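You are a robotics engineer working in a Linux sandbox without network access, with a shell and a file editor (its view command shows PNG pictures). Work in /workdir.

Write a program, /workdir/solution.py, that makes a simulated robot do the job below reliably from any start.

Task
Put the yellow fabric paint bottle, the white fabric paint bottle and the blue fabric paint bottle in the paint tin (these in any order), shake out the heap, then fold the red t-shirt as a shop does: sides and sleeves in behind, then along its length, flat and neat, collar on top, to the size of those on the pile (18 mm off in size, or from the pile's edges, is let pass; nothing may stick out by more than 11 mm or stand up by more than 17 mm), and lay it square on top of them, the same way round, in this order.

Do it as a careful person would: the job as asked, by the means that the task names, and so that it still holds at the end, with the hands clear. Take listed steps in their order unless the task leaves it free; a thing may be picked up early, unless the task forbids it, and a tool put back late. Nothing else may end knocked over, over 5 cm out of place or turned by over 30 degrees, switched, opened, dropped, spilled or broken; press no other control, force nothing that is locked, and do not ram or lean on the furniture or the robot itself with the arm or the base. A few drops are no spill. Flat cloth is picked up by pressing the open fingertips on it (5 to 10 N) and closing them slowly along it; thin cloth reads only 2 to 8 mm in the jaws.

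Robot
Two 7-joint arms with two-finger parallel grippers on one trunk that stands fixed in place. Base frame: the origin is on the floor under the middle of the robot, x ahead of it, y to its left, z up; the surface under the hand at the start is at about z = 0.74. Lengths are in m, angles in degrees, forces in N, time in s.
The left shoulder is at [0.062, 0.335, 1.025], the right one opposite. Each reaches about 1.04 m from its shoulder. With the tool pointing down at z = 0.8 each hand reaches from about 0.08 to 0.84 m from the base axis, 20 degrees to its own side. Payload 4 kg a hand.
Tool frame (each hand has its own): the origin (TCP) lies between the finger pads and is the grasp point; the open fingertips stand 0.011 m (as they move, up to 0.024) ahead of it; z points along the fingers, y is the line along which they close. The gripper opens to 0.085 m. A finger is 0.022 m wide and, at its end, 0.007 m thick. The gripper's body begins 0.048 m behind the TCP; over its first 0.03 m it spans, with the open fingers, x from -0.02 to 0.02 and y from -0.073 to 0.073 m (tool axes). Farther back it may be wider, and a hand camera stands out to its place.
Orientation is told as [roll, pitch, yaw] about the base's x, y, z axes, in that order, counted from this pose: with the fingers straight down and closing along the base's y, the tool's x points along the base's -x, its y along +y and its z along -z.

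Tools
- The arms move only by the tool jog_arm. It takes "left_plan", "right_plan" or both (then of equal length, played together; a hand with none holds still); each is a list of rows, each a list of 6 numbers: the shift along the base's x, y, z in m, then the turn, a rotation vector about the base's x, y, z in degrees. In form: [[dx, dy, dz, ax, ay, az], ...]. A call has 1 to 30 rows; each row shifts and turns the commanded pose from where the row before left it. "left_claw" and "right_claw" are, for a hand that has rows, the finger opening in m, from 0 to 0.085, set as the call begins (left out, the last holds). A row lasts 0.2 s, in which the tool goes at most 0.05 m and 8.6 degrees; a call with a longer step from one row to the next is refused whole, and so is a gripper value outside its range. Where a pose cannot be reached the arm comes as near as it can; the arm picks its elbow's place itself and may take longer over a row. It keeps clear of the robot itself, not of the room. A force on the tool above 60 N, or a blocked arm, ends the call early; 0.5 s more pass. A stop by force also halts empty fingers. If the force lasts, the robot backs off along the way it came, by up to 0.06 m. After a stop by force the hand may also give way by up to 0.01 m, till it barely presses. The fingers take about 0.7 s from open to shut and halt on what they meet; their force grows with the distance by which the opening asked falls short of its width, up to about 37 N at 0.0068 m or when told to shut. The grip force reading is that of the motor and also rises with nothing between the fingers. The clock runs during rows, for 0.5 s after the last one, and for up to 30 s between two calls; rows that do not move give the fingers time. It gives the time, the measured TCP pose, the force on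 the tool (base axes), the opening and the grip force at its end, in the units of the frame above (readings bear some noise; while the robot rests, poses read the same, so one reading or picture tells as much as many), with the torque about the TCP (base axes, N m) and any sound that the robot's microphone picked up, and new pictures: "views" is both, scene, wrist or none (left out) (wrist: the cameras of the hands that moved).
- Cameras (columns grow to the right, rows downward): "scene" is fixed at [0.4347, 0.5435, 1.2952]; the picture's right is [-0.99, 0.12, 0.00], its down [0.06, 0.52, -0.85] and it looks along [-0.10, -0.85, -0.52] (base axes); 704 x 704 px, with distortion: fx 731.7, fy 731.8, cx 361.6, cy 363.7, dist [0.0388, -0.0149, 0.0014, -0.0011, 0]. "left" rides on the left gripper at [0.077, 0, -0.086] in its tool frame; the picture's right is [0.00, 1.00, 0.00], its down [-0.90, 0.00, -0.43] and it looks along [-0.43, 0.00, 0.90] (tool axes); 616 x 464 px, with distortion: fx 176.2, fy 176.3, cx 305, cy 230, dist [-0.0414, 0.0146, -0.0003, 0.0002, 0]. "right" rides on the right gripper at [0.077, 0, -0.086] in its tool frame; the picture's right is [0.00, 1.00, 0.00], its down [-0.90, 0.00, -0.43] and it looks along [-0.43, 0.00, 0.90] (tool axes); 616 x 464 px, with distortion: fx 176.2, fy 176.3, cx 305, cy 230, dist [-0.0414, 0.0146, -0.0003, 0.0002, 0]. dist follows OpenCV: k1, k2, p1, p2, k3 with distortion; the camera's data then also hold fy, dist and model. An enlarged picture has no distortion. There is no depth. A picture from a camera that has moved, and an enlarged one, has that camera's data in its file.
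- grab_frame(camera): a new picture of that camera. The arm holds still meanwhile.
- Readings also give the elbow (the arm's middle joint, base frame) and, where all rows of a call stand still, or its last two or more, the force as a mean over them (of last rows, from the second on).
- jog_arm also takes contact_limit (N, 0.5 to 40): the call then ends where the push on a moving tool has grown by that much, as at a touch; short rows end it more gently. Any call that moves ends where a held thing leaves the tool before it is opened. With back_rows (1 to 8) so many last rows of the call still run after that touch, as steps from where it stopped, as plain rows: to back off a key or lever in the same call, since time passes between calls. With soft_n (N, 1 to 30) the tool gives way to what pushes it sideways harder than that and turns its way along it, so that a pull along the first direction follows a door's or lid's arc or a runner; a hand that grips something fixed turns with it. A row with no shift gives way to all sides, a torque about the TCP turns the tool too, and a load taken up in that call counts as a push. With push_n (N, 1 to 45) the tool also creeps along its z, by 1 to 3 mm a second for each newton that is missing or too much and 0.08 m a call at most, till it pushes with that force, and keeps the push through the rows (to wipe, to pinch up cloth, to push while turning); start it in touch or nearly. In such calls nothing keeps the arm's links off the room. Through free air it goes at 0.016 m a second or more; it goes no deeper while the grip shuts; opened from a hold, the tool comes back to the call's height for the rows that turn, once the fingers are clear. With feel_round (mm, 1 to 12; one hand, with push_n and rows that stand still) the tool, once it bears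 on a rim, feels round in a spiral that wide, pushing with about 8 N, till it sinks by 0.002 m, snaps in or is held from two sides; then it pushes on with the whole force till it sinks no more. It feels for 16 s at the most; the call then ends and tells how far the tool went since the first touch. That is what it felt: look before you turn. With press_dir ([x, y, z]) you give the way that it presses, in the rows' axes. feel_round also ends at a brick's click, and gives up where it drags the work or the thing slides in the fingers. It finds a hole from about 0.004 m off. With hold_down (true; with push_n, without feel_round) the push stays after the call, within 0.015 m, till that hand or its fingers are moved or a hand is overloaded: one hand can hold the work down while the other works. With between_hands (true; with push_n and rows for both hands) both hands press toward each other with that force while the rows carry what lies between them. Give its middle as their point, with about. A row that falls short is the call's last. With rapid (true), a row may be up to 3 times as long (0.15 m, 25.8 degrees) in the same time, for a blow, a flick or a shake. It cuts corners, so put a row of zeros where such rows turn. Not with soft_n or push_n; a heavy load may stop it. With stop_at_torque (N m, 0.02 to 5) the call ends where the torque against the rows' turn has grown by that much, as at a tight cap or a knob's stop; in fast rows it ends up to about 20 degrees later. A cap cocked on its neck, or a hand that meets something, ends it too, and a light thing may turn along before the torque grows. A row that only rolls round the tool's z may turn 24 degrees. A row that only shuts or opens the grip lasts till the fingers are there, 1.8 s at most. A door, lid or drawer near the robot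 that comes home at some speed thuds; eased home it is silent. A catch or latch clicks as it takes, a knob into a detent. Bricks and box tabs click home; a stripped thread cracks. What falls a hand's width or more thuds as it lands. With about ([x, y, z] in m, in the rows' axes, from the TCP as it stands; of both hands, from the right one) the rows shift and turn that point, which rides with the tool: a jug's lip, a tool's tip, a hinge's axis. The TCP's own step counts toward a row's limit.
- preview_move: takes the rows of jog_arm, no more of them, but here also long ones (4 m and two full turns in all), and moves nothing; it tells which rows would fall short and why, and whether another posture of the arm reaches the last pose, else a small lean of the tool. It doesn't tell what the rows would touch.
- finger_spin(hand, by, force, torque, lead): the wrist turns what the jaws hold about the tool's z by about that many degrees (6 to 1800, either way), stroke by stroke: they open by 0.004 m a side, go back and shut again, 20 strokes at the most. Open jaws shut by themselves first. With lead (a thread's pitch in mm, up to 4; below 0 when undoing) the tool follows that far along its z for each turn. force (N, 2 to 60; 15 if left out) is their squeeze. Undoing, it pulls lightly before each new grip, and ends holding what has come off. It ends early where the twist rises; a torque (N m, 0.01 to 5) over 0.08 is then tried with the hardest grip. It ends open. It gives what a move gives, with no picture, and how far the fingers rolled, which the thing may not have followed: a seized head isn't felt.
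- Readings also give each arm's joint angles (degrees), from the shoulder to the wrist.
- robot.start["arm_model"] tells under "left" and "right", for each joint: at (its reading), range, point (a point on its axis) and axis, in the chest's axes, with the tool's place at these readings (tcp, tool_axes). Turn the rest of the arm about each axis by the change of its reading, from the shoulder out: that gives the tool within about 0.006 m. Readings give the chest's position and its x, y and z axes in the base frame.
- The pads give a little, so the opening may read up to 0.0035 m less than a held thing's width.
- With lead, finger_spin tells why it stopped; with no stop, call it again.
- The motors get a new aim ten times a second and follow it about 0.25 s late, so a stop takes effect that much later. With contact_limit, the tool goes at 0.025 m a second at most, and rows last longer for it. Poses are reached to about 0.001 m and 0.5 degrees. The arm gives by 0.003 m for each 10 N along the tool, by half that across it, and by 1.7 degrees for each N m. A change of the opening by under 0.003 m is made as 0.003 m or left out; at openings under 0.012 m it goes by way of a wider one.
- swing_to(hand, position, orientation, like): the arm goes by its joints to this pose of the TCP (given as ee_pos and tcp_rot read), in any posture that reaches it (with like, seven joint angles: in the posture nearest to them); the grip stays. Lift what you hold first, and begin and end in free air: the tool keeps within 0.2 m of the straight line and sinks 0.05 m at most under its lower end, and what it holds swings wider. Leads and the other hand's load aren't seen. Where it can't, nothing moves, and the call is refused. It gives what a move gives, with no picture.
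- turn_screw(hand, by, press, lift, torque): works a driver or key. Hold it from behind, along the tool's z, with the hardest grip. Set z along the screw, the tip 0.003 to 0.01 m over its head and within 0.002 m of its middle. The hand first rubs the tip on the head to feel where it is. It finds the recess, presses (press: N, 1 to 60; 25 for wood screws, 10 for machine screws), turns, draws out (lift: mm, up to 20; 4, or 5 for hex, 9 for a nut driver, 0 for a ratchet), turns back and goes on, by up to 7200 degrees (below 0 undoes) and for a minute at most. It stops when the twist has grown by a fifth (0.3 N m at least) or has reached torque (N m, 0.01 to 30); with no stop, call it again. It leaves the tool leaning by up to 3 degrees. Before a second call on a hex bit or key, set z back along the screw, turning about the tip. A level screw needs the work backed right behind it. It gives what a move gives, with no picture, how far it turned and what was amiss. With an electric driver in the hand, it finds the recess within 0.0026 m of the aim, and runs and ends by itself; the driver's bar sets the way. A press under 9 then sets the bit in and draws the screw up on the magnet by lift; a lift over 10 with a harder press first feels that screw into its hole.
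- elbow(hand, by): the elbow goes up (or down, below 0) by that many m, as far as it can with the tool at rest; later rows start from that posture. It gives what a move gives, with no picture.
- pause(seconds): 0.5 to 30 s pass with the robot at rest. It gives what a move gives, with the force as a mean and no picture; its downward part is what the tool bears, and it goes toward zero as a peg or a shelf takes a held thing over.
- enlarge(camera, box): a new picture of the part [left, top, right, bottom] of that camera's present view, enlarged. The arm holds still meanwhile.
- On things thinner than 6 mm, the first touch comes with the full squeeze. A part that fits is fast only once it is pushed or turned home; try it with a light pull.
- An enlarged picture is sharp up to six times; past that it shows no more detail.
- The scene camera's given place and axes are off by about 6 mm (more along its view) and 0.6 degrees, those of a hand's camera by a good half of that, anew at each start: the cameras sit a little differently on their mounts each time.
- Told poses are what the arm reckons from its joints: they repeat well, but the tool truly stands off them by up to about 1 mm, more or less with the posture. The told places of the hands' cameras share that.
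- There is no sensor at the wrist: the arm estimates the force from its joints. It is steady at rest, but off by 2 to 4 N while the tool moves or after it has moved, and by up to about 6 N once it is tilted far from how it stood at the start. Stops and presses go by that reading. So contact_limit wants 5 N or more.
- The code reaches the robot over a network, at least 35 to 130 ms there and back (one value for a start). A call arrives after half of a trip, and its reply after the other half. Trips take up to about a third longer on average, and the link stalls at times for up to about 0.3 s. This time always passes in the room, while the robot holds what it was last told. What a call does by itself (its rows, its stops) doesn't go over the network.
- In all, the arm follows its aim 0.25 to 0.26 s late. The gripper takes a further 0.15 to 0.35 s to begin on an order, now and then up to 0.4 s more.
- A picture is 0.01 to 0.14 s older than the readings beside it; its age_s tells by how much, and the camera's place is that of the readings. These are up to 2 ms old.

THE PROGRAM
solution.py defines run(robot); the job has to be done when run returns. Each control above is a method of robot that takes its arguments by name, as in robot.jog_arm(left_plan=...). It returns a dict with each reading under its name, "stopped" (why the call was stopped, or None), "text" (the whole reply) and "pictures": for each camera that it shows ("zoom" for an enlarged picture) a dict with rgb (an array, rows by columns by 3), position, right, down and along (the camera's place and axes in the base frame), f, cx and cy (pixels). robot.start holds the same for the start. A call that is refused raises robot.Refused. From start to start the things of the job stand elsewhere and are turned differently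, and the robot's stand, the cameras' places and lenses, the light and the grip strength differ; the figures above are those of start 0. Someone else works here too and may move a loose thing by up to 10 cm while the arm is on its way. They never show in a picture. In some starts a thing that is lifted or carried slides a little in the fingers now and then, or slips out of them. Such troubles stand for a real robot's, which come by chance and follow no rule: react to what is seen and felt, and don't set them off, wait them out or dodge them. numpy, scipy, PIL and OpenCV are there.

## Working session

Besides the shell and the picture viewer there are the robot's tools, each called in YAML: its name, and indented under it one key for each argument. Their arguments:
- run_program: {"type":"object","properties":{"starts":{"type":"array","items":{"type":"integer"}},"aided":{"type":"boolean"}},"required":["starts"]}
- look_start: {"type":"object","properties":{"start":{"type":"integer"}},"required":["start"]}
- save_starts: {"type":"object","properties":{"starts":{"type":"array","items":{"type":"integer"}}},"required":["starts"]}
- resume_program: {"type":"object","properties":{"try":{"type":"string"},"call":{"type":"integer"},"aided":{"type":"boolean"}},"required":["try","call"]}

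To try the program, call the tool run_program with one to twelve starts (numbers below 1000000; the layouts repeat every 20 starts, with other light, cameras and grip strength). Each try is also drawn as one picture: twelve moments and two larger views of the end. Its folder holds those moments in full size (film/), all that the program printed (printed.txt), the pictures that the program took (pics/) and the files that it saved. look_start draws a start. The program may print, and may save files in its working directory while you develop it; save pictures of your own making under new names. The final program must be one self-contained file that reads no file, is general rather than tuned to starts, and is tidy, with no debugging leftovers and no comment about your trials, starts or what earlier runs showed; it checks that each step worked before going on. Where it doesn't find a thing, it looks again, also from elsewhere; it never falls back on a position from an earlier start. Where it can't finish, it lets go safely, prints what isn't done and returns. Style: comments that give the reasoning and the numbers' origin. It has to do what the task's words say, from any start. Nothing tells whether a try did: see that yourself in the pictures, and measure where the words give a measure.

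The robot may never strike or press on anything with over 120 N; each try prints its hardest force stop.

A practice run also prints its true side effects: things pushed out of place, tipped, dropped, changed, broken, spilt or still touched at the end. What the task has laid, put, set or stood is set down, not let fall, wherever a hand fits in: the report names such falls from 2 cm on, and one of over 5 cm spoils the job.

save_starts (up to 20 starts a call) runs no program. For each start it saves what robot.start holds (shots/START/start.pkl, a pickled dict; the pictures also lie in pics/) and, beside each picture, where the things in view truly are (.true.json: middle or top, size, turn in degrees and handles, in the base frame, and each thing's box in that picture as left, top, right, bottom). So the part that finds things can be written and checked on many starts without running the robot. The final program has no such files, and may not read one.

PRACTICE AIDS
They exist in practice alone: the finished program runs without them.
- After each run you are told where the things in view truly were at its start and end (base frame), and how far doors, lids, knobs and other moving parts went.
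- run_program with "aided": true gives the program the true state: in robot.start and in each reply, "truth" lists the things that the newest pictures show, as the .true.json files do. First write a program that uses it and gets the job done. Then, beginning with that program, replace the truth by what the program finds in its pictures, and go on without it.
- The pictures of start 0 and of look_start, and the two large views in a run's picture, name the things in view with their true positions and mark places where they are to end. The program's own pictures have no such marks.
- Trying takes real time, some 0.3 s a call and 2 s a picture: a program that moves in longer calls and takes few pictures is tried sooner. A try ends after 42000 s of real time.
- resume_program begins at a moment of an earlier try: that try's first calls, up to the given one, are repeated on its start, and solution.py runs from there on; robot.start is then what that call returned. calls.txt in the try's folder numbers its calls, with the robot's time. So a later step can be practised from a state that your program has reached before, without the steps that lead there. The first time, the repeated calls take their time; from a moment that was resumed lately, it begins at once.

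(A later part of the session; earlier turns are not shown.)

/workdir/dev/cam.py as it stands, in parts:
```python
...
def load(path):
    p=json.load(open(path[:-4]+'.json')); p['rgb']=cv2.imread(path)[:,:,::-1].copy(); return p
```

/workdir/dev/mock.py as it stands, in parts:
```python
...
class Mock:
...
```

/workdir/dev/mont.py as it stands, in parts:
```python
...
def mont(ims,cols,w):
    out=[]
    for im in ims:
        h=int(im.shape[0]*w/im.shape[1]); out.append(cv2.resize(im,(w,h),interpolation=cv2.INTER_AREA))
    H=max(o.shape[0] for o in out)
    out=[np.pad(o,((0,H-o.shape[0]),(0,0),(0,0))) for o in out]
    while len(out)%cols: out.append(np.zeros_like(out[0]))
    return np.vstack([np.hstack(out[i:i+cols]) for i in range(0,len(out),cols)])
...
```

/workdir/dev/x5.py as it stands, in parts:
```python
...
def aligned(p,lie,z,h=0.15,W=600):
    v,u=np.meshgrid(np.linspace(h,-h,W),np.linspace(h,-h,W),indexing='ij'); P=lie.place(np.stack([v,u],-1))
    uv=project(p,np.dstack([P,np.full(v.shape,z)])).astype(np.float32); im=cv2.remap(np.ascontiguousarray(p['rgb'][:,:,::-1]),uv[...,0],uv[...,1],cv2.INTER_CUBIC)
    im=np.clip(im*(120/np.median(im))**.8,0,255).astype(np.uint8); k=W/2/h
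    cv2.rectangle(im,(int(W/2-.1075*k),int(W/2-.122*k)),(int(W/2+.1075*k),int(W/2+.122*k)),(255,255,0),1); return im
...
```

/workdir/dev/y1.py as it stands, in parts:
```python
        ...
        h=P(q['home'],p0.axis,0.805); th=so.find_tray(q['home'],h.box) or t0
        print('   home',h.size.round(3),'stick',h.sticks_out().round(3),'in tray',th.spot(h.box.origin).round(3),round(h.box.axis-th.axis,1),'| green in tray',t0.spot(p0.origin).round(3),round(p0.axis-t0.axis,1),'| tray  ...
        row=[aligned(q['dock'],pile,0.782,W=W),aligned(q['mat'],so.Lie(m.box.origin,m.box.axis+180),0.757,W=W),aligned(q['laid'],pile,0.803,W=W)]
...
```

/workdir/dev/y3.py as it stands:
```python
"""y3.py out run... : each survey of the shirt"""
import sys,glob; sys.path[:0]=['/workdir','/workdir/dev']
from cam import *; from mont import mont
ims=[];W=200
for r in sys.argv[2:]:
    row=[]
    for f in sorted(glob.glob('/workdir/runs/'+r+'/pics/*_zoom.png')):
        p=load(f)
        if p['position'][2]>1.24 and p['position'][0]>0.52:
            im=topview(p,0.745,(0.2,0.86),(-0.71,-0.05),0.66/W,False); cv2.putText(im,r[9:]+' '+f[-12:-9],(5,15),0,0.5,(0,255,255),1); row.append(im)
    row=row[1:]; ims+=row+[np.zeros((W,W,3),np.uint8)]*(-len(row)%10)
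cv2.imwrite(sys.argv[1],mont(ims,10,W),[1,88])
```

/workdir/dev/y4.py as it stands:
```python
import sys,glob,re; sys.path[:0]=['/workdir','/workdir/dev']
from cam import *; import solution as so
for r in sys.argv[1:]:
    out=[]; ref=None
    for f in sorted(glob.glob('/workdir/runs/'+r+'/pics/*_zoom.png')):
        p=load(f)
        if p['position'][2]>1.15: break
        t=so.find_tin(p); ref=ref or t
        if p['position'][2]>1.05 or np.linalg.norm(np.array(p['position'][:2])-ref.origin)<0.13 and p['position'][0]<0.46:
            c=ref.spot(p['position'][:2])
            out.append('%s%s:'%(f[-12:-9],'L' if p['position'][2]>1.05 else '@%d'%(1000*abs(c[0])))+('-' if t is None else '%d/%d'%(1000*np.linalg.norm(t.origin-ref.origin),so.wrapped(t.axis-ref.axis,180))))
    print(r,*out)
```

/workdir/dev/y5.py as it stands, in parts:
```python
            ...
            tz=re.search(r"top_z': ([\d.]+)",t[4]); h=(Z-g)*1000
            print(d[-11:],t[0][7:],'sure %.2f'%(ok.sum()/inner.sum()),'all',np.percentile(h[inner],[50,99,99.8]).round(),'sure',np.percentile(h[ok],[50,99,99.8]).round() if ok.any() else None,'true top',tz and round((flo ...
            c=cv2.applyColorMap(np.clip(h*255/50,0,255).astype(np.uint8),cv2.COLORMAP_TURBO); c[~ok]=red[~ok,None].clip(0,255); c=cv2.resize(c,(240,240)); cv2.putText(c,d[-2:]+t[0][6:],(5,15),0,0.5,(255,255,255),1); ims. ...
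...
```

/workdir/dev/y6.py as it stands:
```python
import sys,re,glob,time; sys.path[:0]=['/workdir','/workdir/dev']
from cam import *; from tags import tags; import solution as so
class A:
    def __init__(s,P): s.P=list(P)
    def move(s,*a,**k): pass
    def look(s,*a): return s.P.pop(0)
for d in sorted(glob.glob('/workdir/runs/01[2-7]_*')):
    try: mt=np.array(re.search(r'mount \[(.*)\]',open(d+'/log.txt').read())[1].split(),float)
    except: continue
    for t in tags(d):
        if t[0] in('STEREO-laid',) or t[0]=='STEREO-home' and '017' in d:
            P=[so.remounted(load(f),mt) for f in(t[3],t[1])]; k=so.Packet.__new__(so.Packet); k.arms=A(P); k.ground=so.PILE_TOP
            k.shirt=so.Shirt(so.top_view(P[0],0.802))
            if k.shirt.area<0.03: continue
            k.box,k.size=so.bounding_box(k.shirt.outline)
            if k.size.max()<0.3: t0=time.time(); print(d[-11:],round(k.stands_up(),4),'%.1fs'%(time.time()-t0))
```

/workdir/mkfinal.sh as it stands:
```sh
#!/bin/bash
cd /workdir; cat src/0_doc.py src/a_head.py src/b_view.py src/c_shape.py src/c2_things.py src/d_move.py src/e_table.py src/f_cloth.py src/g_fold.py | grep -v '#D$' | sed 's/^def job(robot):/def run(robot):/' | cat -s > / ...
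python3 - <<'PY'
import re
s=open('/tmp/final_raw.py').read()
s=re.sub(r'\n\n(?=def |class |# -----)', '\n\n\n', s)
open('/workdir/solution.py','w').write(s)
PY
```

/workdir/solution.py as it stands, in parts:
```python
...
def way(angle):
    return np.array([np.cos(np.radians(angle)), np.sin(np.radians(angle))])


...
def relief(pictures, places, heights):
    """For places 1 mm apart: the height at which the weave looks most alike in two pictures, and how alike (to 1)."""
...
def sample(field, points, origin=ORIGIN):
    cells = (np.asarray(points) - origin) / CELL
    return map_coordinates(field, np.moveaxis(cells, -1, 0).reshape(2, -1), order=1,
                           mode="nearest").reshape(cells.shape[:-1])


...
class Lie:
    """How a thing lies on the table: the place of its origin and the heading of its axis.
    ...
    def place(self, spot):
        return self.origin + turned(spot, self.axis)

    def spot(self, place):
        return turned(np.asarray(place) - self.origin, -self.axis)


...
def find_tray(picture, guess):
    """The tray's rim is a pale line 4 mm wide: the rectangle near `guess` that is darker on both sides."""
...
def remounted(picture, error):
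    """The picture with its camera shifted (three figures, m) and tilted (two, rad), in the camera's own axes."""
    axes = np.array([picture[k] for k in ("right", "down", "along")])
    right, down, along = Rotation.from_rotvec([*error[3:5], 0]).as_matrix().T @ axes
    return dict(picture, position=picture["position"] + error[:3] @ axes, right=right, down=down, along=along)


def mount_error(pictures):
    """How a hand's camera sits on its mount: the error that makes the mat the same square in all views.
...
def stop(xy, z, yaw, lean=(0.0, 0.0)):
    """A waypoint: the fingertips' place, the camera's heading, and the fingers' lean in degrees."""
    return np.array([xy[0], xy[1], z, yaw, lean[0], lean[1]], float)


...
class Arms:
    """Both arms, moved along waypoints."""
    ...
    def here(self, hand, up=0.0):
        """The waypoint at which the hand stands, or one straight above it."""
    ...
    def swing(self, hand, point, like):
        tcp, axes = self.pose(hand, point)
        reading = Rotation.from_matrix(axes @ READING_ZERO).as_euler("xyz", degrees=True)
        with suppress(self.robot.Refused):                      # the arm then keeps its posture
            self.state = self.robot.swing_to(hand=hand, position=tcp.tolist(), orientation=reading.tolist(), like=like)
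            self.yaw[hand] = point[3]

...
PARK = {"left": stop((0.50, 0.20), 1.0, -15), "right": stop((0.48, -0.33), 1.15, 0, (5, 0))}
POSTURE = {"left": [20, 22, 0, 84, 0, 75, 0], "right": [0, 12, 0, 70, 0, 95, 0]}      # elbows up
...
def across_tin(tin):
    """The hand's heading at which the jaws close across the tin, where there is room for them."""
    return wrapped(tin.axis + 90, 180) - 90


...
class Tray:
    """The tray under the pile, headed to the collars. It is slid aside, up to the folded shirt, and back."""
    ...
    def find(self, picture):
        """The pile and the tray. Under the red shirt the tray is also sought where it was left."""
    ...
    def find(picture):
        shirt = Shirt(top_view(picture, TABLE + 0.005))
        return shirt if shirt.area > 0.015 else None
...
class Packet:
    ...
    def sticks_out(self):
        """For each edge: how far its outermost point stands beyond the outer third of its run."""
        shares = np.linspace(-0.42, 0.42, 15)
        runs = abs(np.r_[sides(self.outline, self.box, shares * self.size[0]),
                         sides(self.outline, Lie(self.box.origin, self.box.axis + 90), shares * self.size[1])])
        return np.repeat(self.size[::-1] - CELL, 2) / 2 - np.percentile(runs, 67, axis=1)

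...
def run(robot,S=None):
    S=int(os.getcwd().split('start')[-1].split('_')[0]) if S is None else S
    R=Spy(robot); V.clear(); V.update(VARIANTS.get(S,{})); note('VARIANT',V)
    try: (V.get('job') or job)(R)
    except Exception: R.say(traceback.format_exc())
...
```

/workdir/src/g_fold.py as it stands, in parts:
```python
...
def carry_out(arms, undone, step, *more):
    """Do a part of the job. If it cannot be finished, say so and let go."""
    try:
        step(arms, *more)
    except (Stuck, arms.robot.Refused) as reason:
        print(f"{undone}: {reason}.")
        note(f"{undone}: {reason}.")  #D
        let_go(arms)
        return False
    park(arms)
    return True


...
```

View /workdir/v/b.jpg

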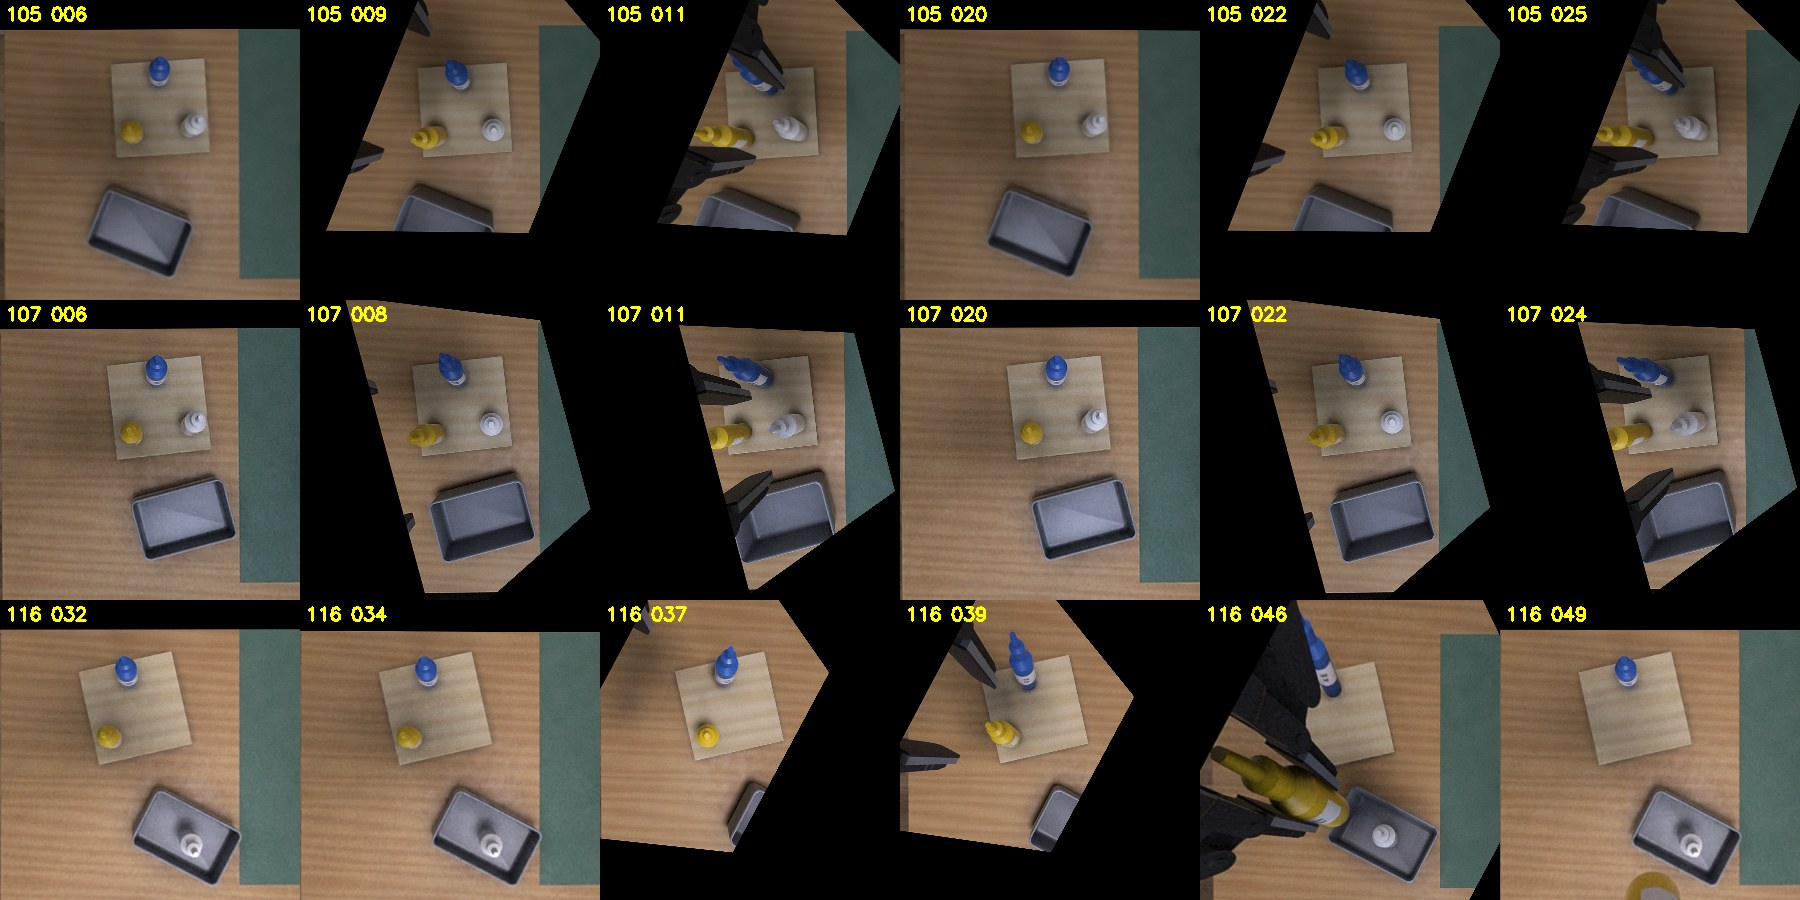

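```bash
cd /workdir; python3 - <<'EOF'
def sub(f,a,b):
    p='src/'+f; s=open(p).read(); assert s.count(a)==1,(f,a,s.count(a)); open(p,'w').write(s.replace(a,b))
sub('g_fold.py','''    except (Stuck, arms.robot.Refused) as reason:
''','''    except (Stuck, arms.robot.Refused, ValueError) as reason:   # the last: an outline too odd to measure
''')
EOF
./mkfinal.sh; awk 'length>120{print FILENAME": "FNR": "length}' solution.py; grep -n "note(\|V\.get\|describe\|stereo\|overtime\|open(" solution.py
python3 - <<'EOF'
import ast,builtins
t=ast.parse(open('/workdir/solution.py').read())
bound=set(dir(builtins)); used=set(); attrs=set()
for n in ast.walk(t):
    if isinstance(n,(ast.FunctionDef,ast.ClassDef)): bound.add(n.name)
    if isinstance(n,ast.arg): bound.add(n.arg)
    if isinstance(n,ast.alias): bound.add((n.asname or n.name))
    if isinstance(n,ast.ExceptHandler) and n.name: bound.add(n.name)
    if isinstance(n,ast.Name): (used if isinstance(n.ctx,ast.Load) else bound).add(n.id)
    if isinstance(n,ast.Attribute): attrs.add(n.attr)
print('unbound',used-bound); print('unused',bound-set(dir(builtins))-used-attrs)
EOF
python3 dev/t7.py 83 2>&1 | grep -v "^  #" | tail -6; python3 dev/y6.py | head -3; diff dev/final_018.py solution.py
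python3 - <<'EOF'
# reach of the new tin look for a tin anywhere within 10 cm of its usual places
import sys,os; sys.path[:0]=['/workdir','/workdir/dev']; os.chdir('/tmp')
from mock import *; import solution as so
bad=0
for x in(0.29,0.37,0.47):
  for y in(-0.15,0,0.15):
    for ax in(62,90,118):
        m=Mock(1,False); a=so.Arms(m)
        for h in so.BOTH: a.swing(h,so.PARK[h],so.POSTURE[h])
        t=so.Lie((x,y),ax); yaw=so.across_tin(t)
        a.move({'left':[so.stop((0.52,0),so.BOTTLE_HIGH,yaw),so.stop(t.origin-0.09*so.way(yaw),so.BOTTLE_HIGH,yaw)]})
        lean=np.linalg.norm(a.here('left')[4:])
        if m.issues or lean>1: print(x,y,ax,round(lean,1),m.issues)
EOF
```

```text
unbound set()
unused {'__init__', 'run', '_'}
  swing right [-0. 11.  0. 71. -0. 93.  0.] 0.0
  swing right [-0. 11.  0. 71. -0. 93.  0.] 0.0
  swing right [-0. 11.  0. 71. -0. 93.  0.] 0.0
start 83 {} t=230 calls 110 issues []
packet 0.036 gingham 0.053 board 0.056 [ 0.233 -1.   ] [ 0.987 -0.092]
packet 0.0 gingham 0.12 board 0.056 [ 0.227 -0.882] [ 0.899 -0.105]
013_start22 0.008 0.9s
013_start26 0.012 0.9s
013_start31 0.015 1.0s
80a81,95
> def blurred(image, sigma):
>     return cv2.GaussianBlur(image.astype(np.float32), (0, 0), sigma)
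> 
> 
> def relief(pictures, places, heights):
>     """For places 1 mm apart: the height at which the weave looks most alike in two pictures, and how alike (to 1)."""
>     def weave(picture, height):
>         pixels = project(picture, np.dstack([places, np.full(places.shape[:2], height)]))
>         red = cv2.remap(picture["rgb"][..., 0].astype(np.float32), pixels.astype(np.float32), None, cv2.INTER_CUBIC)
>         fine = blurred(red, 0.7) - blurred(red, 4)
>         return fine / np.sqrt(blurred(fine ** 2, 4) + 0.5)
>     likeness = np.array([blurred(weave(pictures[0], z) * weave(pictures[1], z), 6) for z in heights])
>     return heights[likeness.argmax(0)], likeness.max(0)
> 
> 
231c246
<         coarse = np.pad(cv2.GaussianBlur(self.mask.astype(np.float32), (0, 0), 3)[::3, ::3], 30)
---
>         coarse = np.pad(blurred(self.mask, 3)[::3, ::3], 30)
385c400
<     light = cv2.GaussianBlur(view[..., 2].astype(np.float32), (0, 0), 1.5)
---
>     light = blurred(view[..., 2], 1.5)
769a785,801
> def tin_below(arms, tin):
>     """The tin seen from straight above with a bottle in the hand; it counts once two looks agree.
> 
>     The bottle is held 9 cm aside, where it hides none of the tin. Its image begins 4 degrees
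>     above the camera's axis; it is cut off there, since a white one would pass for a part of the tin.
>     """
>     for _ in range(4):
>         yaw = across_tin(tin)
>         carry_bottle(arms, stop(tin.origin - 0.09 * way(yaw), BOTTLE_HIGH, yaw))
>         picture = arms.look("left", tin.origin, 0.17, 0.77)
>         seen = find_tin(dict(picture, rgb=picture["rgb"][:int(picture["cy"] - 0.07 * picture["f"])]))
>         if seen and np.linalg.norm(seen.origin - tin.origin) < 0.012 and abs(wrapped(seen.axis - tin.axis, 180)) < 10:
>             return seen
>         tin = seen or search(arms, "left", BOTTLE_LOOKOUTS, 1.0, 0.24, find_tin) or tin
>     return None
> 
> 
792,799c824,830
<     for _ in range(4):
<         carry_bottle(arms, stop(tin.origin + slot * way(yaw), BOTTLE_HIGH, yaw))
<         seen = find_tin(arms.look("left", tin.origin, 0.17, 0.77))
<         if seen is None or np.linalg.norm(seen.origin - tin.origin) > 0.012:
<             tin = search(arms, "left", BOTTLE_LOOKOUTS, 1.0, 0.24, find_tin) or tin
<             yaw = across_tin(tin)
<             carry_bottle(arms, stop(tin.origin + slot * way(yaw), BOTTLE_HIGH, yaw))
<         if leave_bottle(arms, stop(tin.origin + slot * way(yaw), BOTTLE_LOW - 0.003, yaw)):
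---
>     for room in (1, 1.1, 1.2):                                  # further out if a bottle in the tin is in the way
>         tin = tin_below(arms, tin)
>         if tin is None:
>             break
>         low = stop(tin.origin + room * slot * way(across_tin(tin)), BOTTLE_LOW - 0.003, across_tin(tin))
>         carry_bottle(arms, stop(low, BOTTLE_HIGH, low[3]))
>         if leave_bottle(arms, low):
1302a1334
>         self.arms, self.ground = arms, ground
1317a1350,1362
>     def stands_up(self):
>         """How far its highest hundredth stands above its middle height, from two pictures 8 cm apart."""
>         pictures = []
>         for aside in (-0.04, 0.04):
>             self.arms.move({"right": [stop(self.box.origin + [-CAMERA_OUT, aside], 1.08, 0)]}, rest=2)
>             pictures.append(self.arms.look("right", self.box.origin, 0.19, 0.77))
>         spots = np.meshgrid(*(np.arange(-side / 2, side / 2, 0.001) for side in self.size), indexing="ij")
>         places = self.box.place(np.stack(spots, -1))
>         heights, likeness = relief(pictures, places, self.ground + np.arange(-0.02, 0.07, 0.001))
>         inside = sample(self.shirt.field, places) < -0.012      # at the edge, the two see different things
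>         sure = inside & (likeness > 0.5)
>         return np.ptp(np.percentile(heights[sure], [50, 99])) if sure.sum() > inside.sum() / 2 else 0.0
> 
1321c1366,1367
<         On the mat the collar may stand 5 mm further out: the upper half rolls back on the way to the pile.
---
>         On the way to the pile the upper half rolls back and is drawn flat. So on the mat its collar
>         may stand 5 mm further out, and its height does not count yet.
1329a1376
>             found["has a part that stands up"] = self.stands_up() > 0.017
1456c1503
<     except (Stuck, arms.robot.Refused) as reason:
---
>     except (Stuck, arms.robot.Refused, ValueError) as reason:   # the last: an outline too odd to measure
```

```bash
cd /workdir; cp -r src src_020; cp solution.py dev/final_020.py
```

```text
(no output)
```

run_program:
  starts: [121,124,128,130]
  aided: false

```text
start 121: the program ran to its end; ended at 399 s after 218 calls; force stops 0; side effects: none; picture: runs/020_start121/film.png
truly, at the start (base frame, m): fabric paint bottle middle [0.494, 0.068, 0.784], turned -86.0 degrees; paint tin top [0.34, -0.029, 0.744], turned -57.0 degrees; fabric paint bottle middle [0.506, -0.022, 0.784], turned -86.0 degrees; fabric paint bottle middle [0.582, 0.029, 0.784], turned -86.0 degrees; red t-shirt middle [0.485, -0.362, 0.777], its own corners (two of the hem, then the upper outer ends) [[0.497, -0.43, 0.742], [0.468, -0.385, 0.742], [0.475, -0.252, 0.741], [0.548, -0.376, 0.745]], the middle of its top edge [0.492, -0.328, 0.798], 16% lying open; mixing board middle [0.537, 0.026, 0.742], turned -86.0 degrees; paint tin middle [0.34, -0.029, 0.757], turned -57.0 degrees
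truly, at the end (base frame, m): fabric paint bottle middle [0.316, 0.004, 0.783], turned -84.0 degrees; paint tin top [0.34, -0.029, 0.744], turned -57.0 degrees; fabric paint bottle middle [0.337, -0.031, 0.783], turned -85.0 degrees; fabric paint bottle middle [0.358, -0.063, 0.783], turned -85.0 degrees; red t-shirt middle [0.434, -0.701, 0.8], its own corners (two of the hem, then the upper outer ends) [[0.525, -0.623, 0.797], [0.563, -0.696, 0.799], [0.469, -0.771, 0.797], [0.374, -0.673, 0.805]], the middle of its top edge [0.531, -0.648, 0.796], 28% lying open; mixing board middle [0.537, 0.026, 0.742], turned -86.0 degrees; paint tin middle [0.34, -0.029, 0.757], turned -57.0 degrees

start 124: the program ran to its end; ended at 491 s after 246 calls; force stops 0; side effects: none; picture: runs/020_start124/film.png
truly, at the start (base frame, m): fabric paint bottle middle [0.491, 0.049, 0.784], turned -84.0 degrees; paint tin top [0.354, 0.07, 0.744], turned -56.0 degrees; fabric paint bottle middle [0.506, -0.04, 0.784], turned -84.0 degrees; fabric paint bottle middle [0.581, 0.014, 0.784], turned -84.0 degrees; red t-shirt middle [0.465, -0.338, 0.777], its own corners (two of the hem, then the upper outer ends) [[0.453, -0.27, 0.742], [0.483, -0.314, 0.742], [0.475, -0.447, 0.741], [0.402, -0.324, 0.745]], the middle of its top edge [0.458, -0.372, 0.798], 16% lying open; paint tin middle [0.354, 0.07, 0.757], turned -56.0 degrees; mixing board middle [0.536, 0.009, 0.742], turned -84.0 degrees
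truly, at the end (base frame, m): fabric paint bottle middle [0.334, 0.105, 0.783], turned -83.0 degrees; paint tin top [0.354, 0.07, 0.744], turned -56.0 degrees; fabric paint bottle middle [0.357, 0.07, 0.783], turned -83.0 degrees; fabric paint bottle middle [0.379, 0.038, 0.783], turned -83.0 degrees; red t-shirt middle [0.403, -0.744, 0.8], its own corners (two of the hem, then the upper outer ends) [[0.504, -0.691, 0.799], [0.506, -0.773, 0.798], [0.409, -0.804, 0.796], [0.382, -0.711, 0.801]], the middle of its top edge [0.519, -0.723, 0.795], 27% lying open; paint tin middle [0.354, 0.07, 0.757], turned -56.0 degrees; mixing board middle [0.536, 0.009, 0.742], turned -84.0 degrees

start 128: the program ran to its end; ended at 404 s after 218 calls; force stops 0; side effects: none; picture: runs/020_start128/film.png
truly, at the start (base frame, m): fabric paint bottle middle [0.5, 0.06, 0.784], turned -90.0 degrees; paint tin top [0.349, 0.058, 0.744], turned -89.0 degrees; fabric paint bottle middle [0.505, -0.03, 0.784], turned -90.0 degrees; fabric paint bottle middle [0.585, 0.015, 0.784], turned -90.0 degrees; red t-shirt middle [0.485, -0.362, 0.777], its own corners (two of the hem, then the upper outer ends) [[0.497, -0.43, 0.742], [0.467, -0.385, 0.742], [0.475, -0.252, 0.741], [0.548, -0.376, 0.745]], the middle of its top edge [0.492, -0.328, 0.798], 16% lying open; paint tin middle [0.349, 0.058, 0.757], turned -89.0 degrees; mixing board middle [0.54, 0.015, 0.742], turned -90.0 degrees; folded green t-shirt middle [0.426, -0.69, 0.777], turned -91.0 degrees; folded blue t-shirt middle [0.432, -0.689, 0.756], turned -92.0 degrees; shirt tray middle [0.429, -0.689, 0.747], turned -92.0 degrees
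truly, at the end (base frame, m): fabric paint bottle middle [0.347, 0.098, 0.783], turned -90.0 degrees; paint tin top [0.349, 0.058, 0.744], turned -89.0 degrees; fabric paint bottle middle [0.348, 0.058, 0.783], turned -89.0 degrees; fabric paint bottle middle [0.347, 0.018, 0.783], turned -89.0 degrees; red t-shirt middle [0.418, -0.691, 0.799], its own corners (two of the hem, then the upper outer ends) [[0.528, -0.659, 0.796], [0.542, -0.744, 0.802], [0.432, -0.762, 0.797], [0.384, -0.62, 0.801]], the middle of its top edge [0.53, -0.695, 0.793], 28% lying open; mixing board middle [0.54, 0.015, 0.742], turned -90.0 degrees; paint tin middle [0.349, 0.058, 0.757], turned -89.0 degrees

start 130: the program ran to its end; ended at 417 s after 218 calls; force stops 0; side effects: none; picture: runs/020_start130/film.png
truly, at the start (base frame, m): fabric paint bottle middle [0.5, 0.06, 0.784], turned -90.0 degrees; paint tin top [0.361, 0.036, 0.744], turned -75.0 degrees; fabric paint bottle middle [0.505, -0.03, 0.784], turned -90.0 degrees; fabric paint bottle middle [0.585, 0.015, 0.784], turned -90.0 degrees; red t-shirt middle [0.465, -0.338, 0.777], its own corners (two of the hem, then the upper outer ends) [[0.453, -0.27, 0.742], [0.483, -0.314, 0.742], [0.475, -0.447, 0.741], [0.402, -0.324, 0.745]], the middle of its top edge [0.458, -0.372, 0.798], 16% lying open; mixing board middle [0.54, 0.015, 0.742], turned -90.0 degrees; paint tin middle [0.361, 0.036, 0.757], turned -75.0 degrees
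truly, at the end (base frame, m): fabric paint bottle middle [0.351, 0.074, 0.783], turned -89.0 degrees; paint tin top [0.361, 0.036, 0.744], turned -75.0 degrees; fabric paint bottle middle [0.362, 0.036, 0.783], turned -90.0 degrees; fabric paint bottle middle [0.372, -0.002, 0.783], turned -89.0 degrees; red t-shirt middle [0.397, -0.717, 0.8], its own corners (two of the hem, then the upper outer ends) [[0.507, -0.662, 0.804], [0.529, -0.739, 0.805], [0.387, -0.809, 0.804], [0.352, -0.67, 0.806]], the middle of its top edge [0.503, -0.707, 0.795], 28% lying open; mixing board middle [0.54, 0.015, 0.742], turned -90.0 degrees; paint tin middle [0.361, 0.036, 0.757], turned -75.0 degrees
```

```bash
cd /workdir; cmp solution.py dev/final_020.py && echo same; for d in runs/020_*; do echo "== $d: [$(cat $d/printed.txt)]"; done
cat > dev/y7.py <<'EOF'
"""y7.py out run... : measures of the laid shirt, with its height, from the final build's own pictures"""
import sys,glob; sys.path[:0]=['/workdir','/workdir/dev']
from cam import *; from mont import mont; import solution as so; from x5 import aligned; from y1 import P
ims=[];W=330
for r in sys.argv[2:]:
    Z=sorted(glob.glob('/workdir/runs/'+r+'/pics/*_zoom.png')); J=[json.load(open(f[:-4]+'.json')) for f in Z]
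    z=np.array([j['position'][2] for j in J]); f=np.array([j['f'] for j in J]); x=np.array([j['position'][0] for j in J])
    c=int(np.argmax(z>1.24)); mt=so.mount_error([load(q) for q in Z[c:c+3]]); L=lambda k:so.remounted(load(Z[k]),mt)
    top=[k for k in range(len(Z)) if abs(z[k]-1.19)<0.015]; tray=[k for k in top if f[k]<335]; pk=[k for k in top if f[k]>=335]; laid=[k for k in pk if x[k]>0.58]
    k,a,b=laid[-3:]; T=so.Tray(None); p0,t0=T.find(L(tray[0])); dock=L(max(j for j in tray if j<k)); pile,_=T.find(dock)
    l=P(L(k),pile.axis,0.803); sp=pile.spot(l.outline)
    pl=l.box.place(np.stack(np.meshgrid(*(np.arange(s/2,-s/2,-0.001) for s in l.size),indexing='ij'),-1))
    H,C=so.relief([L(a),L(b)],pl,so.PILE_TOP+np.arange(-0.02,0.07,0.001)); inside=so.sample(l.shirt.field,pl)<-0.012; ok=inside&(C>0.5); h=(H-np.median(H[ok]))*1000
    home=L(tray[-1]); hm=P(home,p0.axis,0.805); th=so.find_tray(home,hm.box) or t0
    print(r,'looks',len(pk),'size',l.size.round(3),'stick',l.sticks_out().max().round(3),'turn',round(l.box.axis-pile.axis,1),'edges',(np.r_[-sp.min(0),sp.max(0)]-np.tile(so.PILE_SIZE/2,2)).round(3),
          'up p99/p99.8',np.percentile(h[ok],[99,99.8]).round(),'sure %.2f'%(ok.sum()/inside.sum()))
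    print('    home',hm.size.round(3),'stick',hm.sticks_out().max().round(3),'red-green in tray',(th.spot(hm.box.origin)-t0.spot(p0.origin)).round(3),'tray moved',(th.origin-t0.origin).round(3),round(th.axis-t0.axis,1))
    col=cv2.applyColorMap(np.clip((h+25)*255/50,0,255).astype(np.uint8),cv2.COLORMAP_TURBO); col[~ok]=90
    row=[aligned(dock,pile,0.782,W=W),aligned(L(k),pile,0.803,W=W),aligned(home,th,0.803,h=0.17,W=W),cv2.resize(col,(W,W))]
    cv2.putText(row[0],r,(5,15),0,.5,(0,255,255),1); ims+=row
cv2.imwrite(sys.argv[1],mont(ims,4,W),[1,88])
EOF
python3 dev/y7.py v/a.jpg 020_start121 020_start124 020_start128 020_start130; python3 dev/y3.py v/c.jpg 020_start121 020_start124 020_start128 020_start130; python3 dev/y4.py 020_start121 020_start124 020_start128 020_start130 | cut -c1-200
```

```text
same
== runs/020_start121: []
== runs/020_start124: []
== runs/020_start128: []
== runs/020_start130: []
020_start121 looks 5 size [0.24  0.209] stick 0.002 turn 0.5 edges [-0.002 -0.001 -0.002 -0.006] up p99/p99.8 [11. 25.] sure 0.96
    home [0.239 0.21 ] stick 0.003 red-green in tray [-0.001 -0.003] tray moved [-0.002  0.002] 0.0
020_start124 looks 5 size [0.241 0.21 ] stick 0.007 turn 0.5 edges [-0.002 -0.007 -0.003 -0.   ] up p99/p99.8 [8. 9.] sure 0.97
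    home [0.242 0.209] stick 0.008 red-green in tray [-0.002  0.002] tray moved [0.002 0.003] -0.0
020_start128 looks 5 size [0.242 0.214] stick 0.003 turn -0.6 edges [-0.002  0.    -0.004 -0.003] up p99/p99.8 [8. 9.] sure 0.96
    home [0.24  0.212] stick 0.003 red-green in tray [-0.002 -0.   ] tray moved [0.    0.003] -0.1
020_start130 looks 5 size [0.253 0.217] stick 0.006 turn 1.5 edges [ 0.003 -0.004  0.007  0.003] up p99/p99.8 [12. 14.] sure 0.96
    home [0.253 0.215] stick 0.007 red-green in tray [-0.     0.003] tray moved [-0.001 -0.001] 0.1
020_start121 006L:0/0 018@13:5/0 028L:0/0 031L:0/0 042@14:5/0 052L:0/0 055L:0/0 067@14:5/0 077L:0/0
020_start124 006L:0/0 018@13:4/0 028L:0/0 031L:0/0 043@13:4/0 053L:0/0 055L:0/0 067@13:4/0 077L:0/0
020_start128 006L:0/0 018@13:6/0 028L:0/0 031L:0/0 043@13:6/0 053L:0/0 056L:0/0 068@12:7/1 079L:0/0
020_start130 006L:0/0 018@12:6/0 029L:0/0 031L:0/0 043@13:6/0 053L:0/0 056L:0/0 068@14:6/0 079L:0/0
```

View /workdir/v/a.jpg

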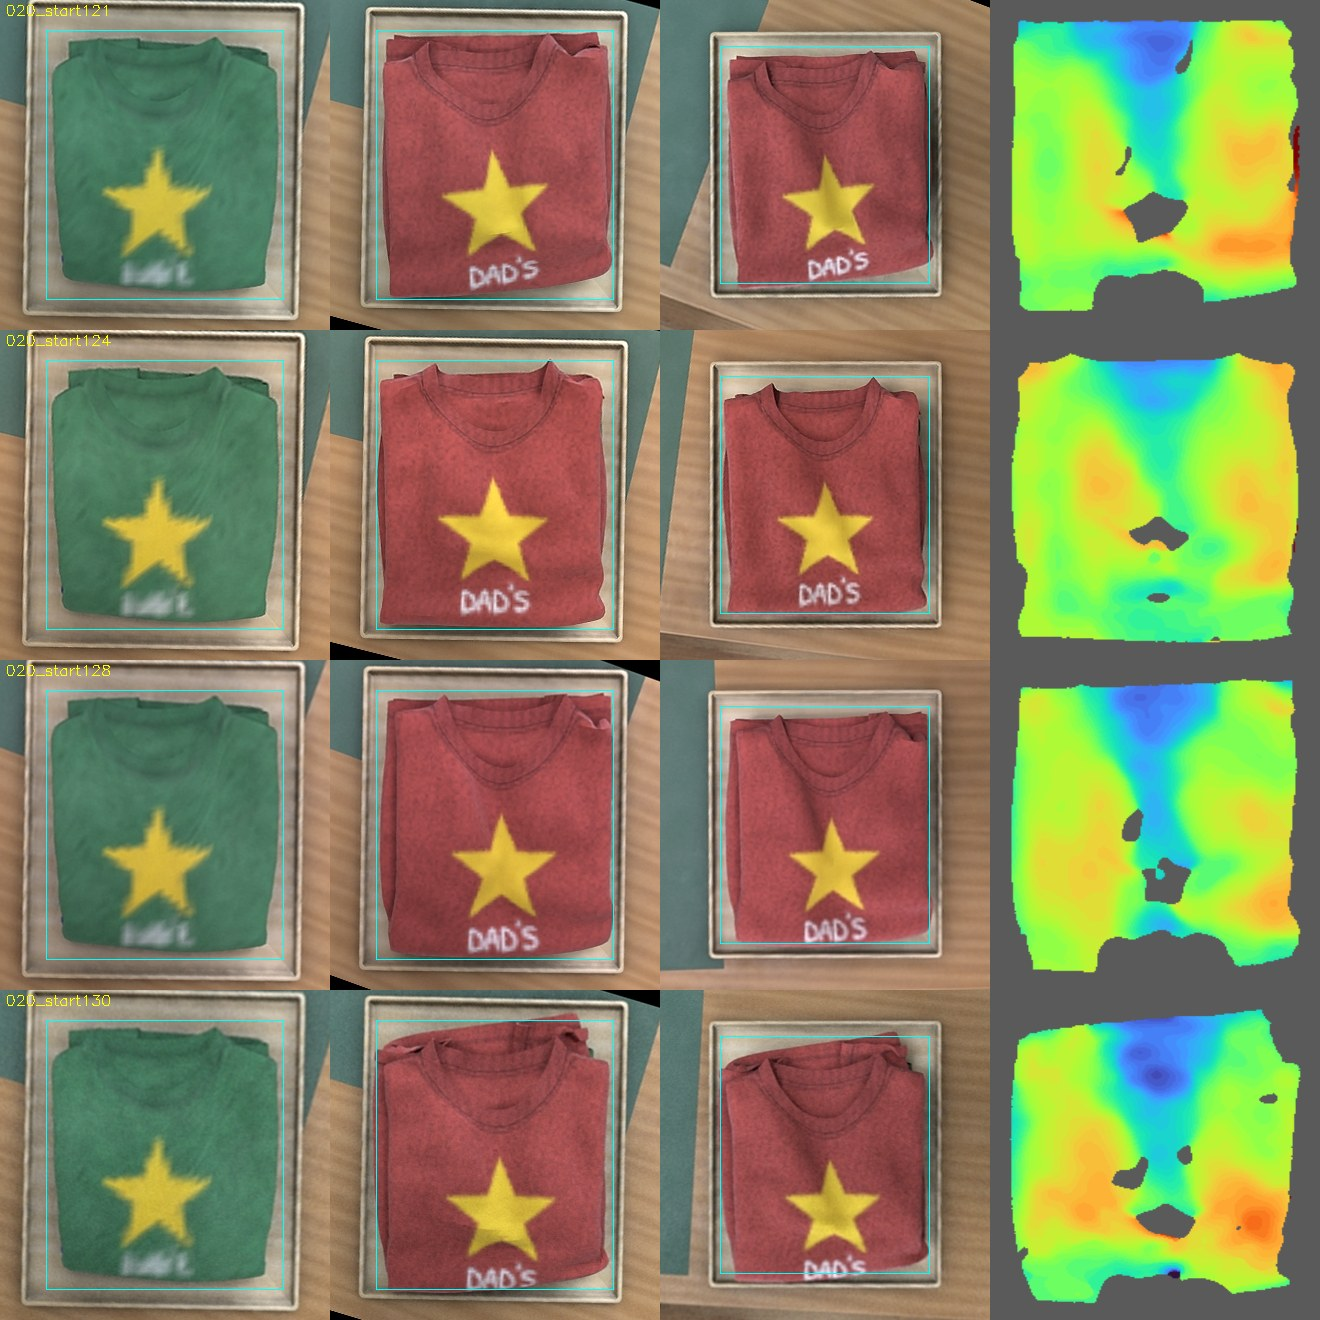

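View /workdir/v/c.jpg

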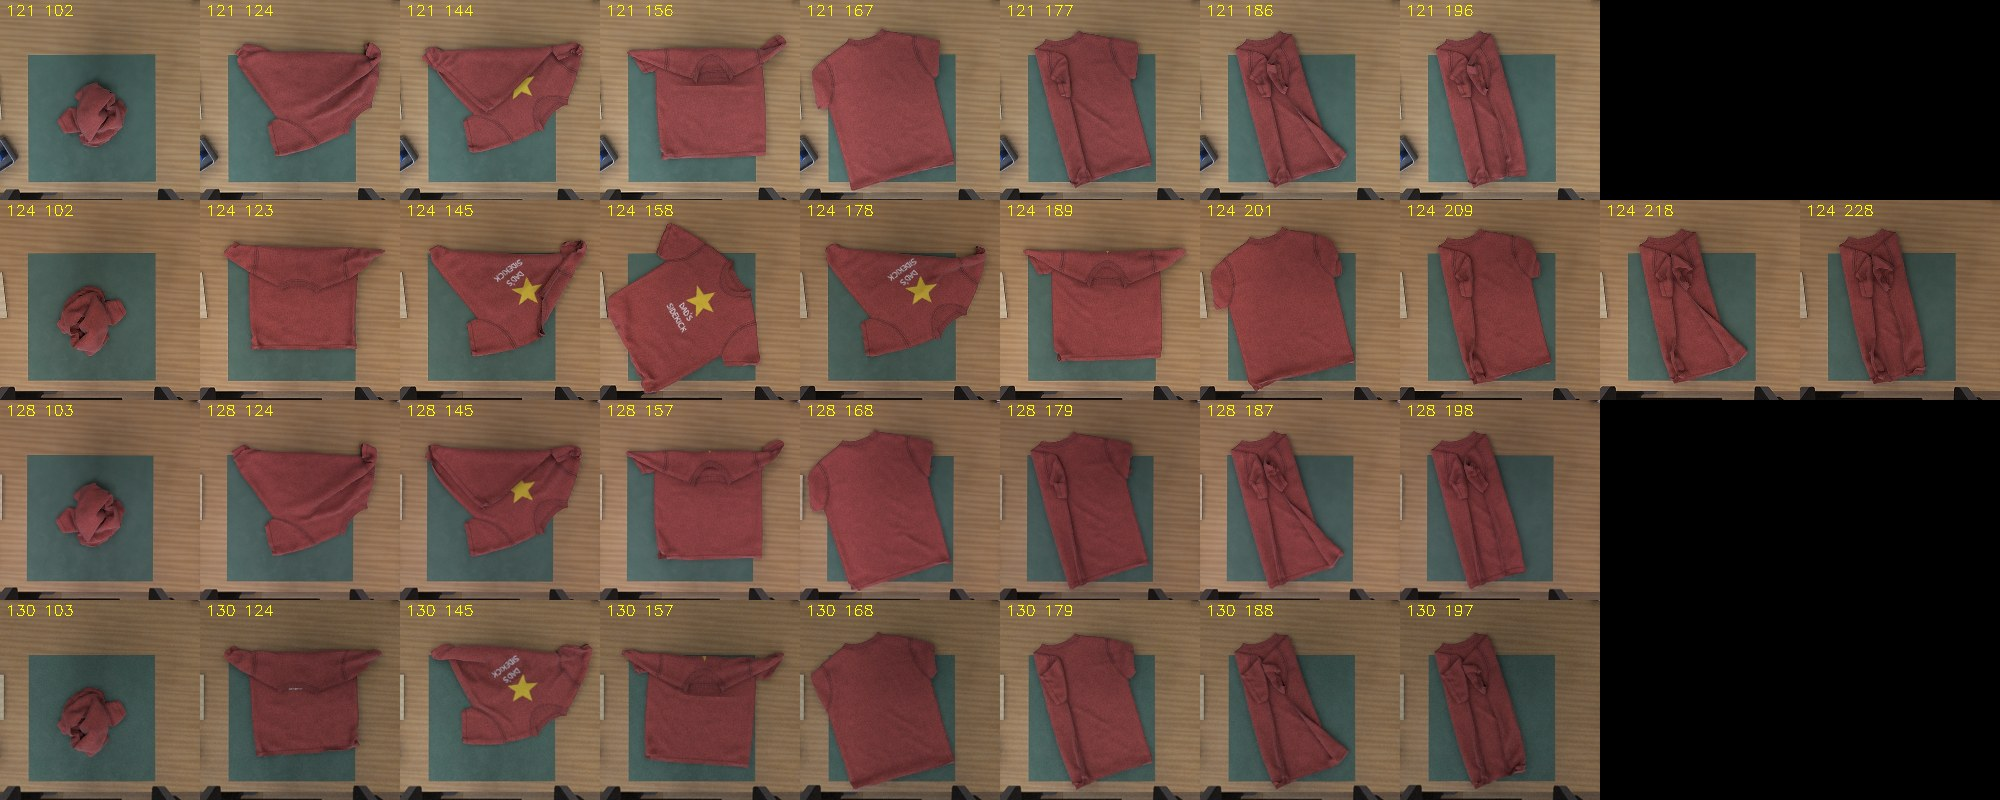

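run_program:
  starts: [126,133,135,138]
  aided: false

```text
start 126: the program ran to its end; ended at 419 s after 218 calls; force stops 0; side effects: none; picture: runs/021_start126/film.png
truly, at the start (base frame, m): fabric paint bottle middle [0.495, 0.042, 0.784], turned -87.0 degrees; paint tin top [0.365, -0.006, 0.744], turned -87.0 degrees; fabric paint bottle middle [0.504, -0.047, 0.784], turned -87.0 degrees; fabric paint bottle middle [0.582, 0.002, 0.784], turned -87.0 degrees; red t-shirt middle [0.485, -0.362, 0.777], its own corners (two of the hem, then the upper outer ends) [[0.497, -0.43, 0.742], [0.467, -0.385, 0.742], [0.475, -0.252, 0.741], [0.548, -0.376, 0.745]], the middle of its top edge [0.492, -0.328, 0.798], 16% lying open; paint tin middle [0.365, -0.006, 0.757], turned -87.0 degrees; folded green t-shirt middle [0.432, -0.684, 0.777], turned -93.0 degrees; mixing board middle [0.537, -0.001, 0.742], turned -87.0 degrees; folded blue t-shirt middle [0.438, -0.685, 0.756], turned -94.0 degrees; shirt tray middle [0.436, -0.684, 0.747], turned -93.0 degrees
truly, at the end (base frame, m): fabric paint bottle middle [0.364, 0.034, 0.783], turned -88.0 degrees; paint tin top [0.366, -0.006, 0.744], turned -87.0 degrees; fabric paint bottle middle [0.365, -0.006, 0.783], turned -87.0 degrees; fabric paint bottle middle [0.366, -0.047, 0.783], turned -86.0 degrees; red t-shirt middle [0.42, -0.686, 0.8], its own corners (two of the hem, then the upper outer ends) [[0.537, -0.641, 0.804], [0.538, -0.715, 0.798], [0.439, -0.757, 0.797], [0.39, -0.64, 0.793]], the middle of its top edge [0.53, -0.687, 0.795], 28% lying open; mixing board middle [0.537, -0.001, 0.742], turned -87.0 degrees; paint tin middle [0.366, -0.006,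 0.757], turned -87.0 degrees

start 133: the program ran to its end; ended at 522 s after 266 calls; force stops 0; side effects: none; picture: runs/021_start133/film.png
truly, at the start (base frame, m): fabric paint bottle middle [0.5, 0.06, 0.784], turned -90.0 degrees; paint tin top [0.37, -0.06, 0.744], turned -111.0 degrees; fabric paint bottle middle [0.505, -0.03, 0.784], turned -90.0 degrees; fabric paint bottle middle [0.585, 0.015, 0.784], turned -90.0 degrees; red t-shirt middle [0.484, -0.34, 0.775], its own corners (two of the hem, then the upper outer ends) [[0.403, -0.335, 0.742], [0.479, -0.317, 0.741], [0.501, -0.438, 0.741], [0.423, -0.267, 0.743]], the middle of its top edge [0.575, -0.393, 0.741], 17% lying open; mixing board middle [0.54, 0.015, 0.742], turned -90.0 degrees; paint tin middle [0.37, -0.06, 0.757], turned -111.0 degrees
truly, at the end (base frame, m): fabric paint bottle middle [0.385, -0.024, 0.783], turned -90.0 degrees; paint tin top [0.37, -0.06, 0.744], turned -111.0 degrees; fabric paint bottle middle [0.371, -0.061, 0.783], turned -79.0 degrees; fabric paint bottle middle [0.355, -0.097, 0.783], turned -90.0 degrees; red t-shirt middle [0.427, -0.719, 0.8], its own corners (two of the hem, then the upper outer ends) [[0.549, -0.692, 0.798], [0.531, -0.768, 0.8], [0.41, -0.803, 0.797], [0.411, -0.659, 0.796]], the middle of its top edge [0.539, -0.723, 0.795], 28% lying open; mixing board middle [0.54, 0.015, 0.742], turned -90.0 degrees; paint tin middle [0.37, -0.06, 0.757], turned -111.0 degrees

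start 135: the program ran to its end; ended at 422 s after 218 calls; force stops 0; side effects: none; picture: runs/021_start135/film.png
truly, at the start (base frame, m): fabric paint bottle middle [0.496, 0.068, 0.784], turned -84.0 degrees; paint tin top [0.359, 0.024, 0.744], turned -117.0 degrees; fabric paint bottle middle [0.51, -0.021, 0.784], turned -84.0 degrees; fabric paint bottle middle [0.585, 0.032, 0.784], turned -84.0 degrees; red t-shirt middle [0.485, -0.362, 0.777], its own corners (two of the hem, then the upper outer ends) [[0.497, -0.43, 0.742], [0.468, -0.385, 0.742], [0.475, -0.252, 0.741], [0.548, -0.376, 0.745]], the middle of its top edge [0.492, -0.328, 0.798], 16% lying open; folded green t-shirt middle [0.429, -0.747, 0.777], turned -93.0 degrees; folded blue t-shirt middle [0.435, -0.749, 0.756], turned -95.0 degrees; shirt tray middle [0.433, -0.747, 0.747], turned -94.0 degrees
truly, at the end (base frame, m): fabric paint bottle middle [0.377, 0.059, 0.783], turned -86.0 degrees; paint tin top [0.359, 0.024, 0.744], turned -117.0 degrees; fabric paint bottle middle [0.359, 0.026, 0.783], turned -84.0 degrees; fabric paint bottle middle [0.341, -0.011, 0.783], turned -84.0 degrees; red t-shirt middle [0.415, -0.735, 0.8], its own corners (two of the hem, then the upper outer ends) [[0.534, -0.701, 0.806], [0.539, -0.777, 0.802], [0.412, -0.804, 0.797], [0.378, -0.692, 0.806]], the middle of its top edge [0.524, -0.739, 0.805], 28% lying open; mixing board middle [0.54, 0.027, 0.742], turned -84.0 degrees; paint tin middle [0.359, 0.024, 0.757], turned -117.0 degrees
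truly, parts that move: blue gift mailer left wall top turns from 90 (shut) to 0 (open) degrees: 0 at the start, 0 to 0 on the way, 0 at the end; blue gift mailer left inner wall turns from 90 (shut) to 0 (open) degrees: 0 at the start, 0 to 0 on the way, 0 at the end

start 138: the program ran to its end; ended at 834 s after 415 calls; force stops 0; side effects: none; picture: runs/021_start138/film.png
truly, at the start (base frame, m): fabric paint bottle middle [0.5, 0.06, 0.784], turned -90.0 degrees; paint tin top [0.346, -0.026, 0.744], turned -87.0 degrees; fabric paint bottle middle [0.505, -0.03, 0.784], turned -90.0 degrees; fabric paint bottle middle [0.585, 0.015, 0.784], turned -90.0 degrees; red t-shirt middle [0.466, -0.36, 0.775], its own corners (two of the hem, then the upper outer ends) [[0.547, -0.364, 0.742], [0.471, -0.383, 0.741], [0.45, -0.262, 0.741], [0.527, -0.433, 0.743]], the middle of its top edge [0.375, -0.307, 0.741], 17% lying open; mixing board middle [0.54, 0.015, 0.742], turned -90.0 degrees; paint tin middle [0.346, -0.026, 0.757], turned -87.0 degrees
truly, at the end (base frame, m): fabric paint bottle middle [0.343, 0.014, 0.783], turned -91.0 degrees; paint tin top [0.346, -0.026, 0.744], turned -87.0 degrees; fabric paint bottle middle [0.346, -0.028, 0.783], turned -90.0 degrees; fabric paint bottle middle [0.347, -0.067, 0.783], turned -90.0 degrees; red t-shirt middle [0.433, -0.708, 0.8], its own corners (two of the hem, then the upper outer ends) [[0.563, -0.721, 0.797], [0.523, -0.788, 0.798], [0.424, -0.74, 0.792], [0.425, -0.675, 0.798]], the middle of its top edge [0.536, -0.734, 0.798], 28% lying open; mixing board middle [0.54, 0.015, 0.742], turned -90.0 degrees; paint tin middle [0.346, -0.026, 0.757], turned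 -87.0 degrees
```

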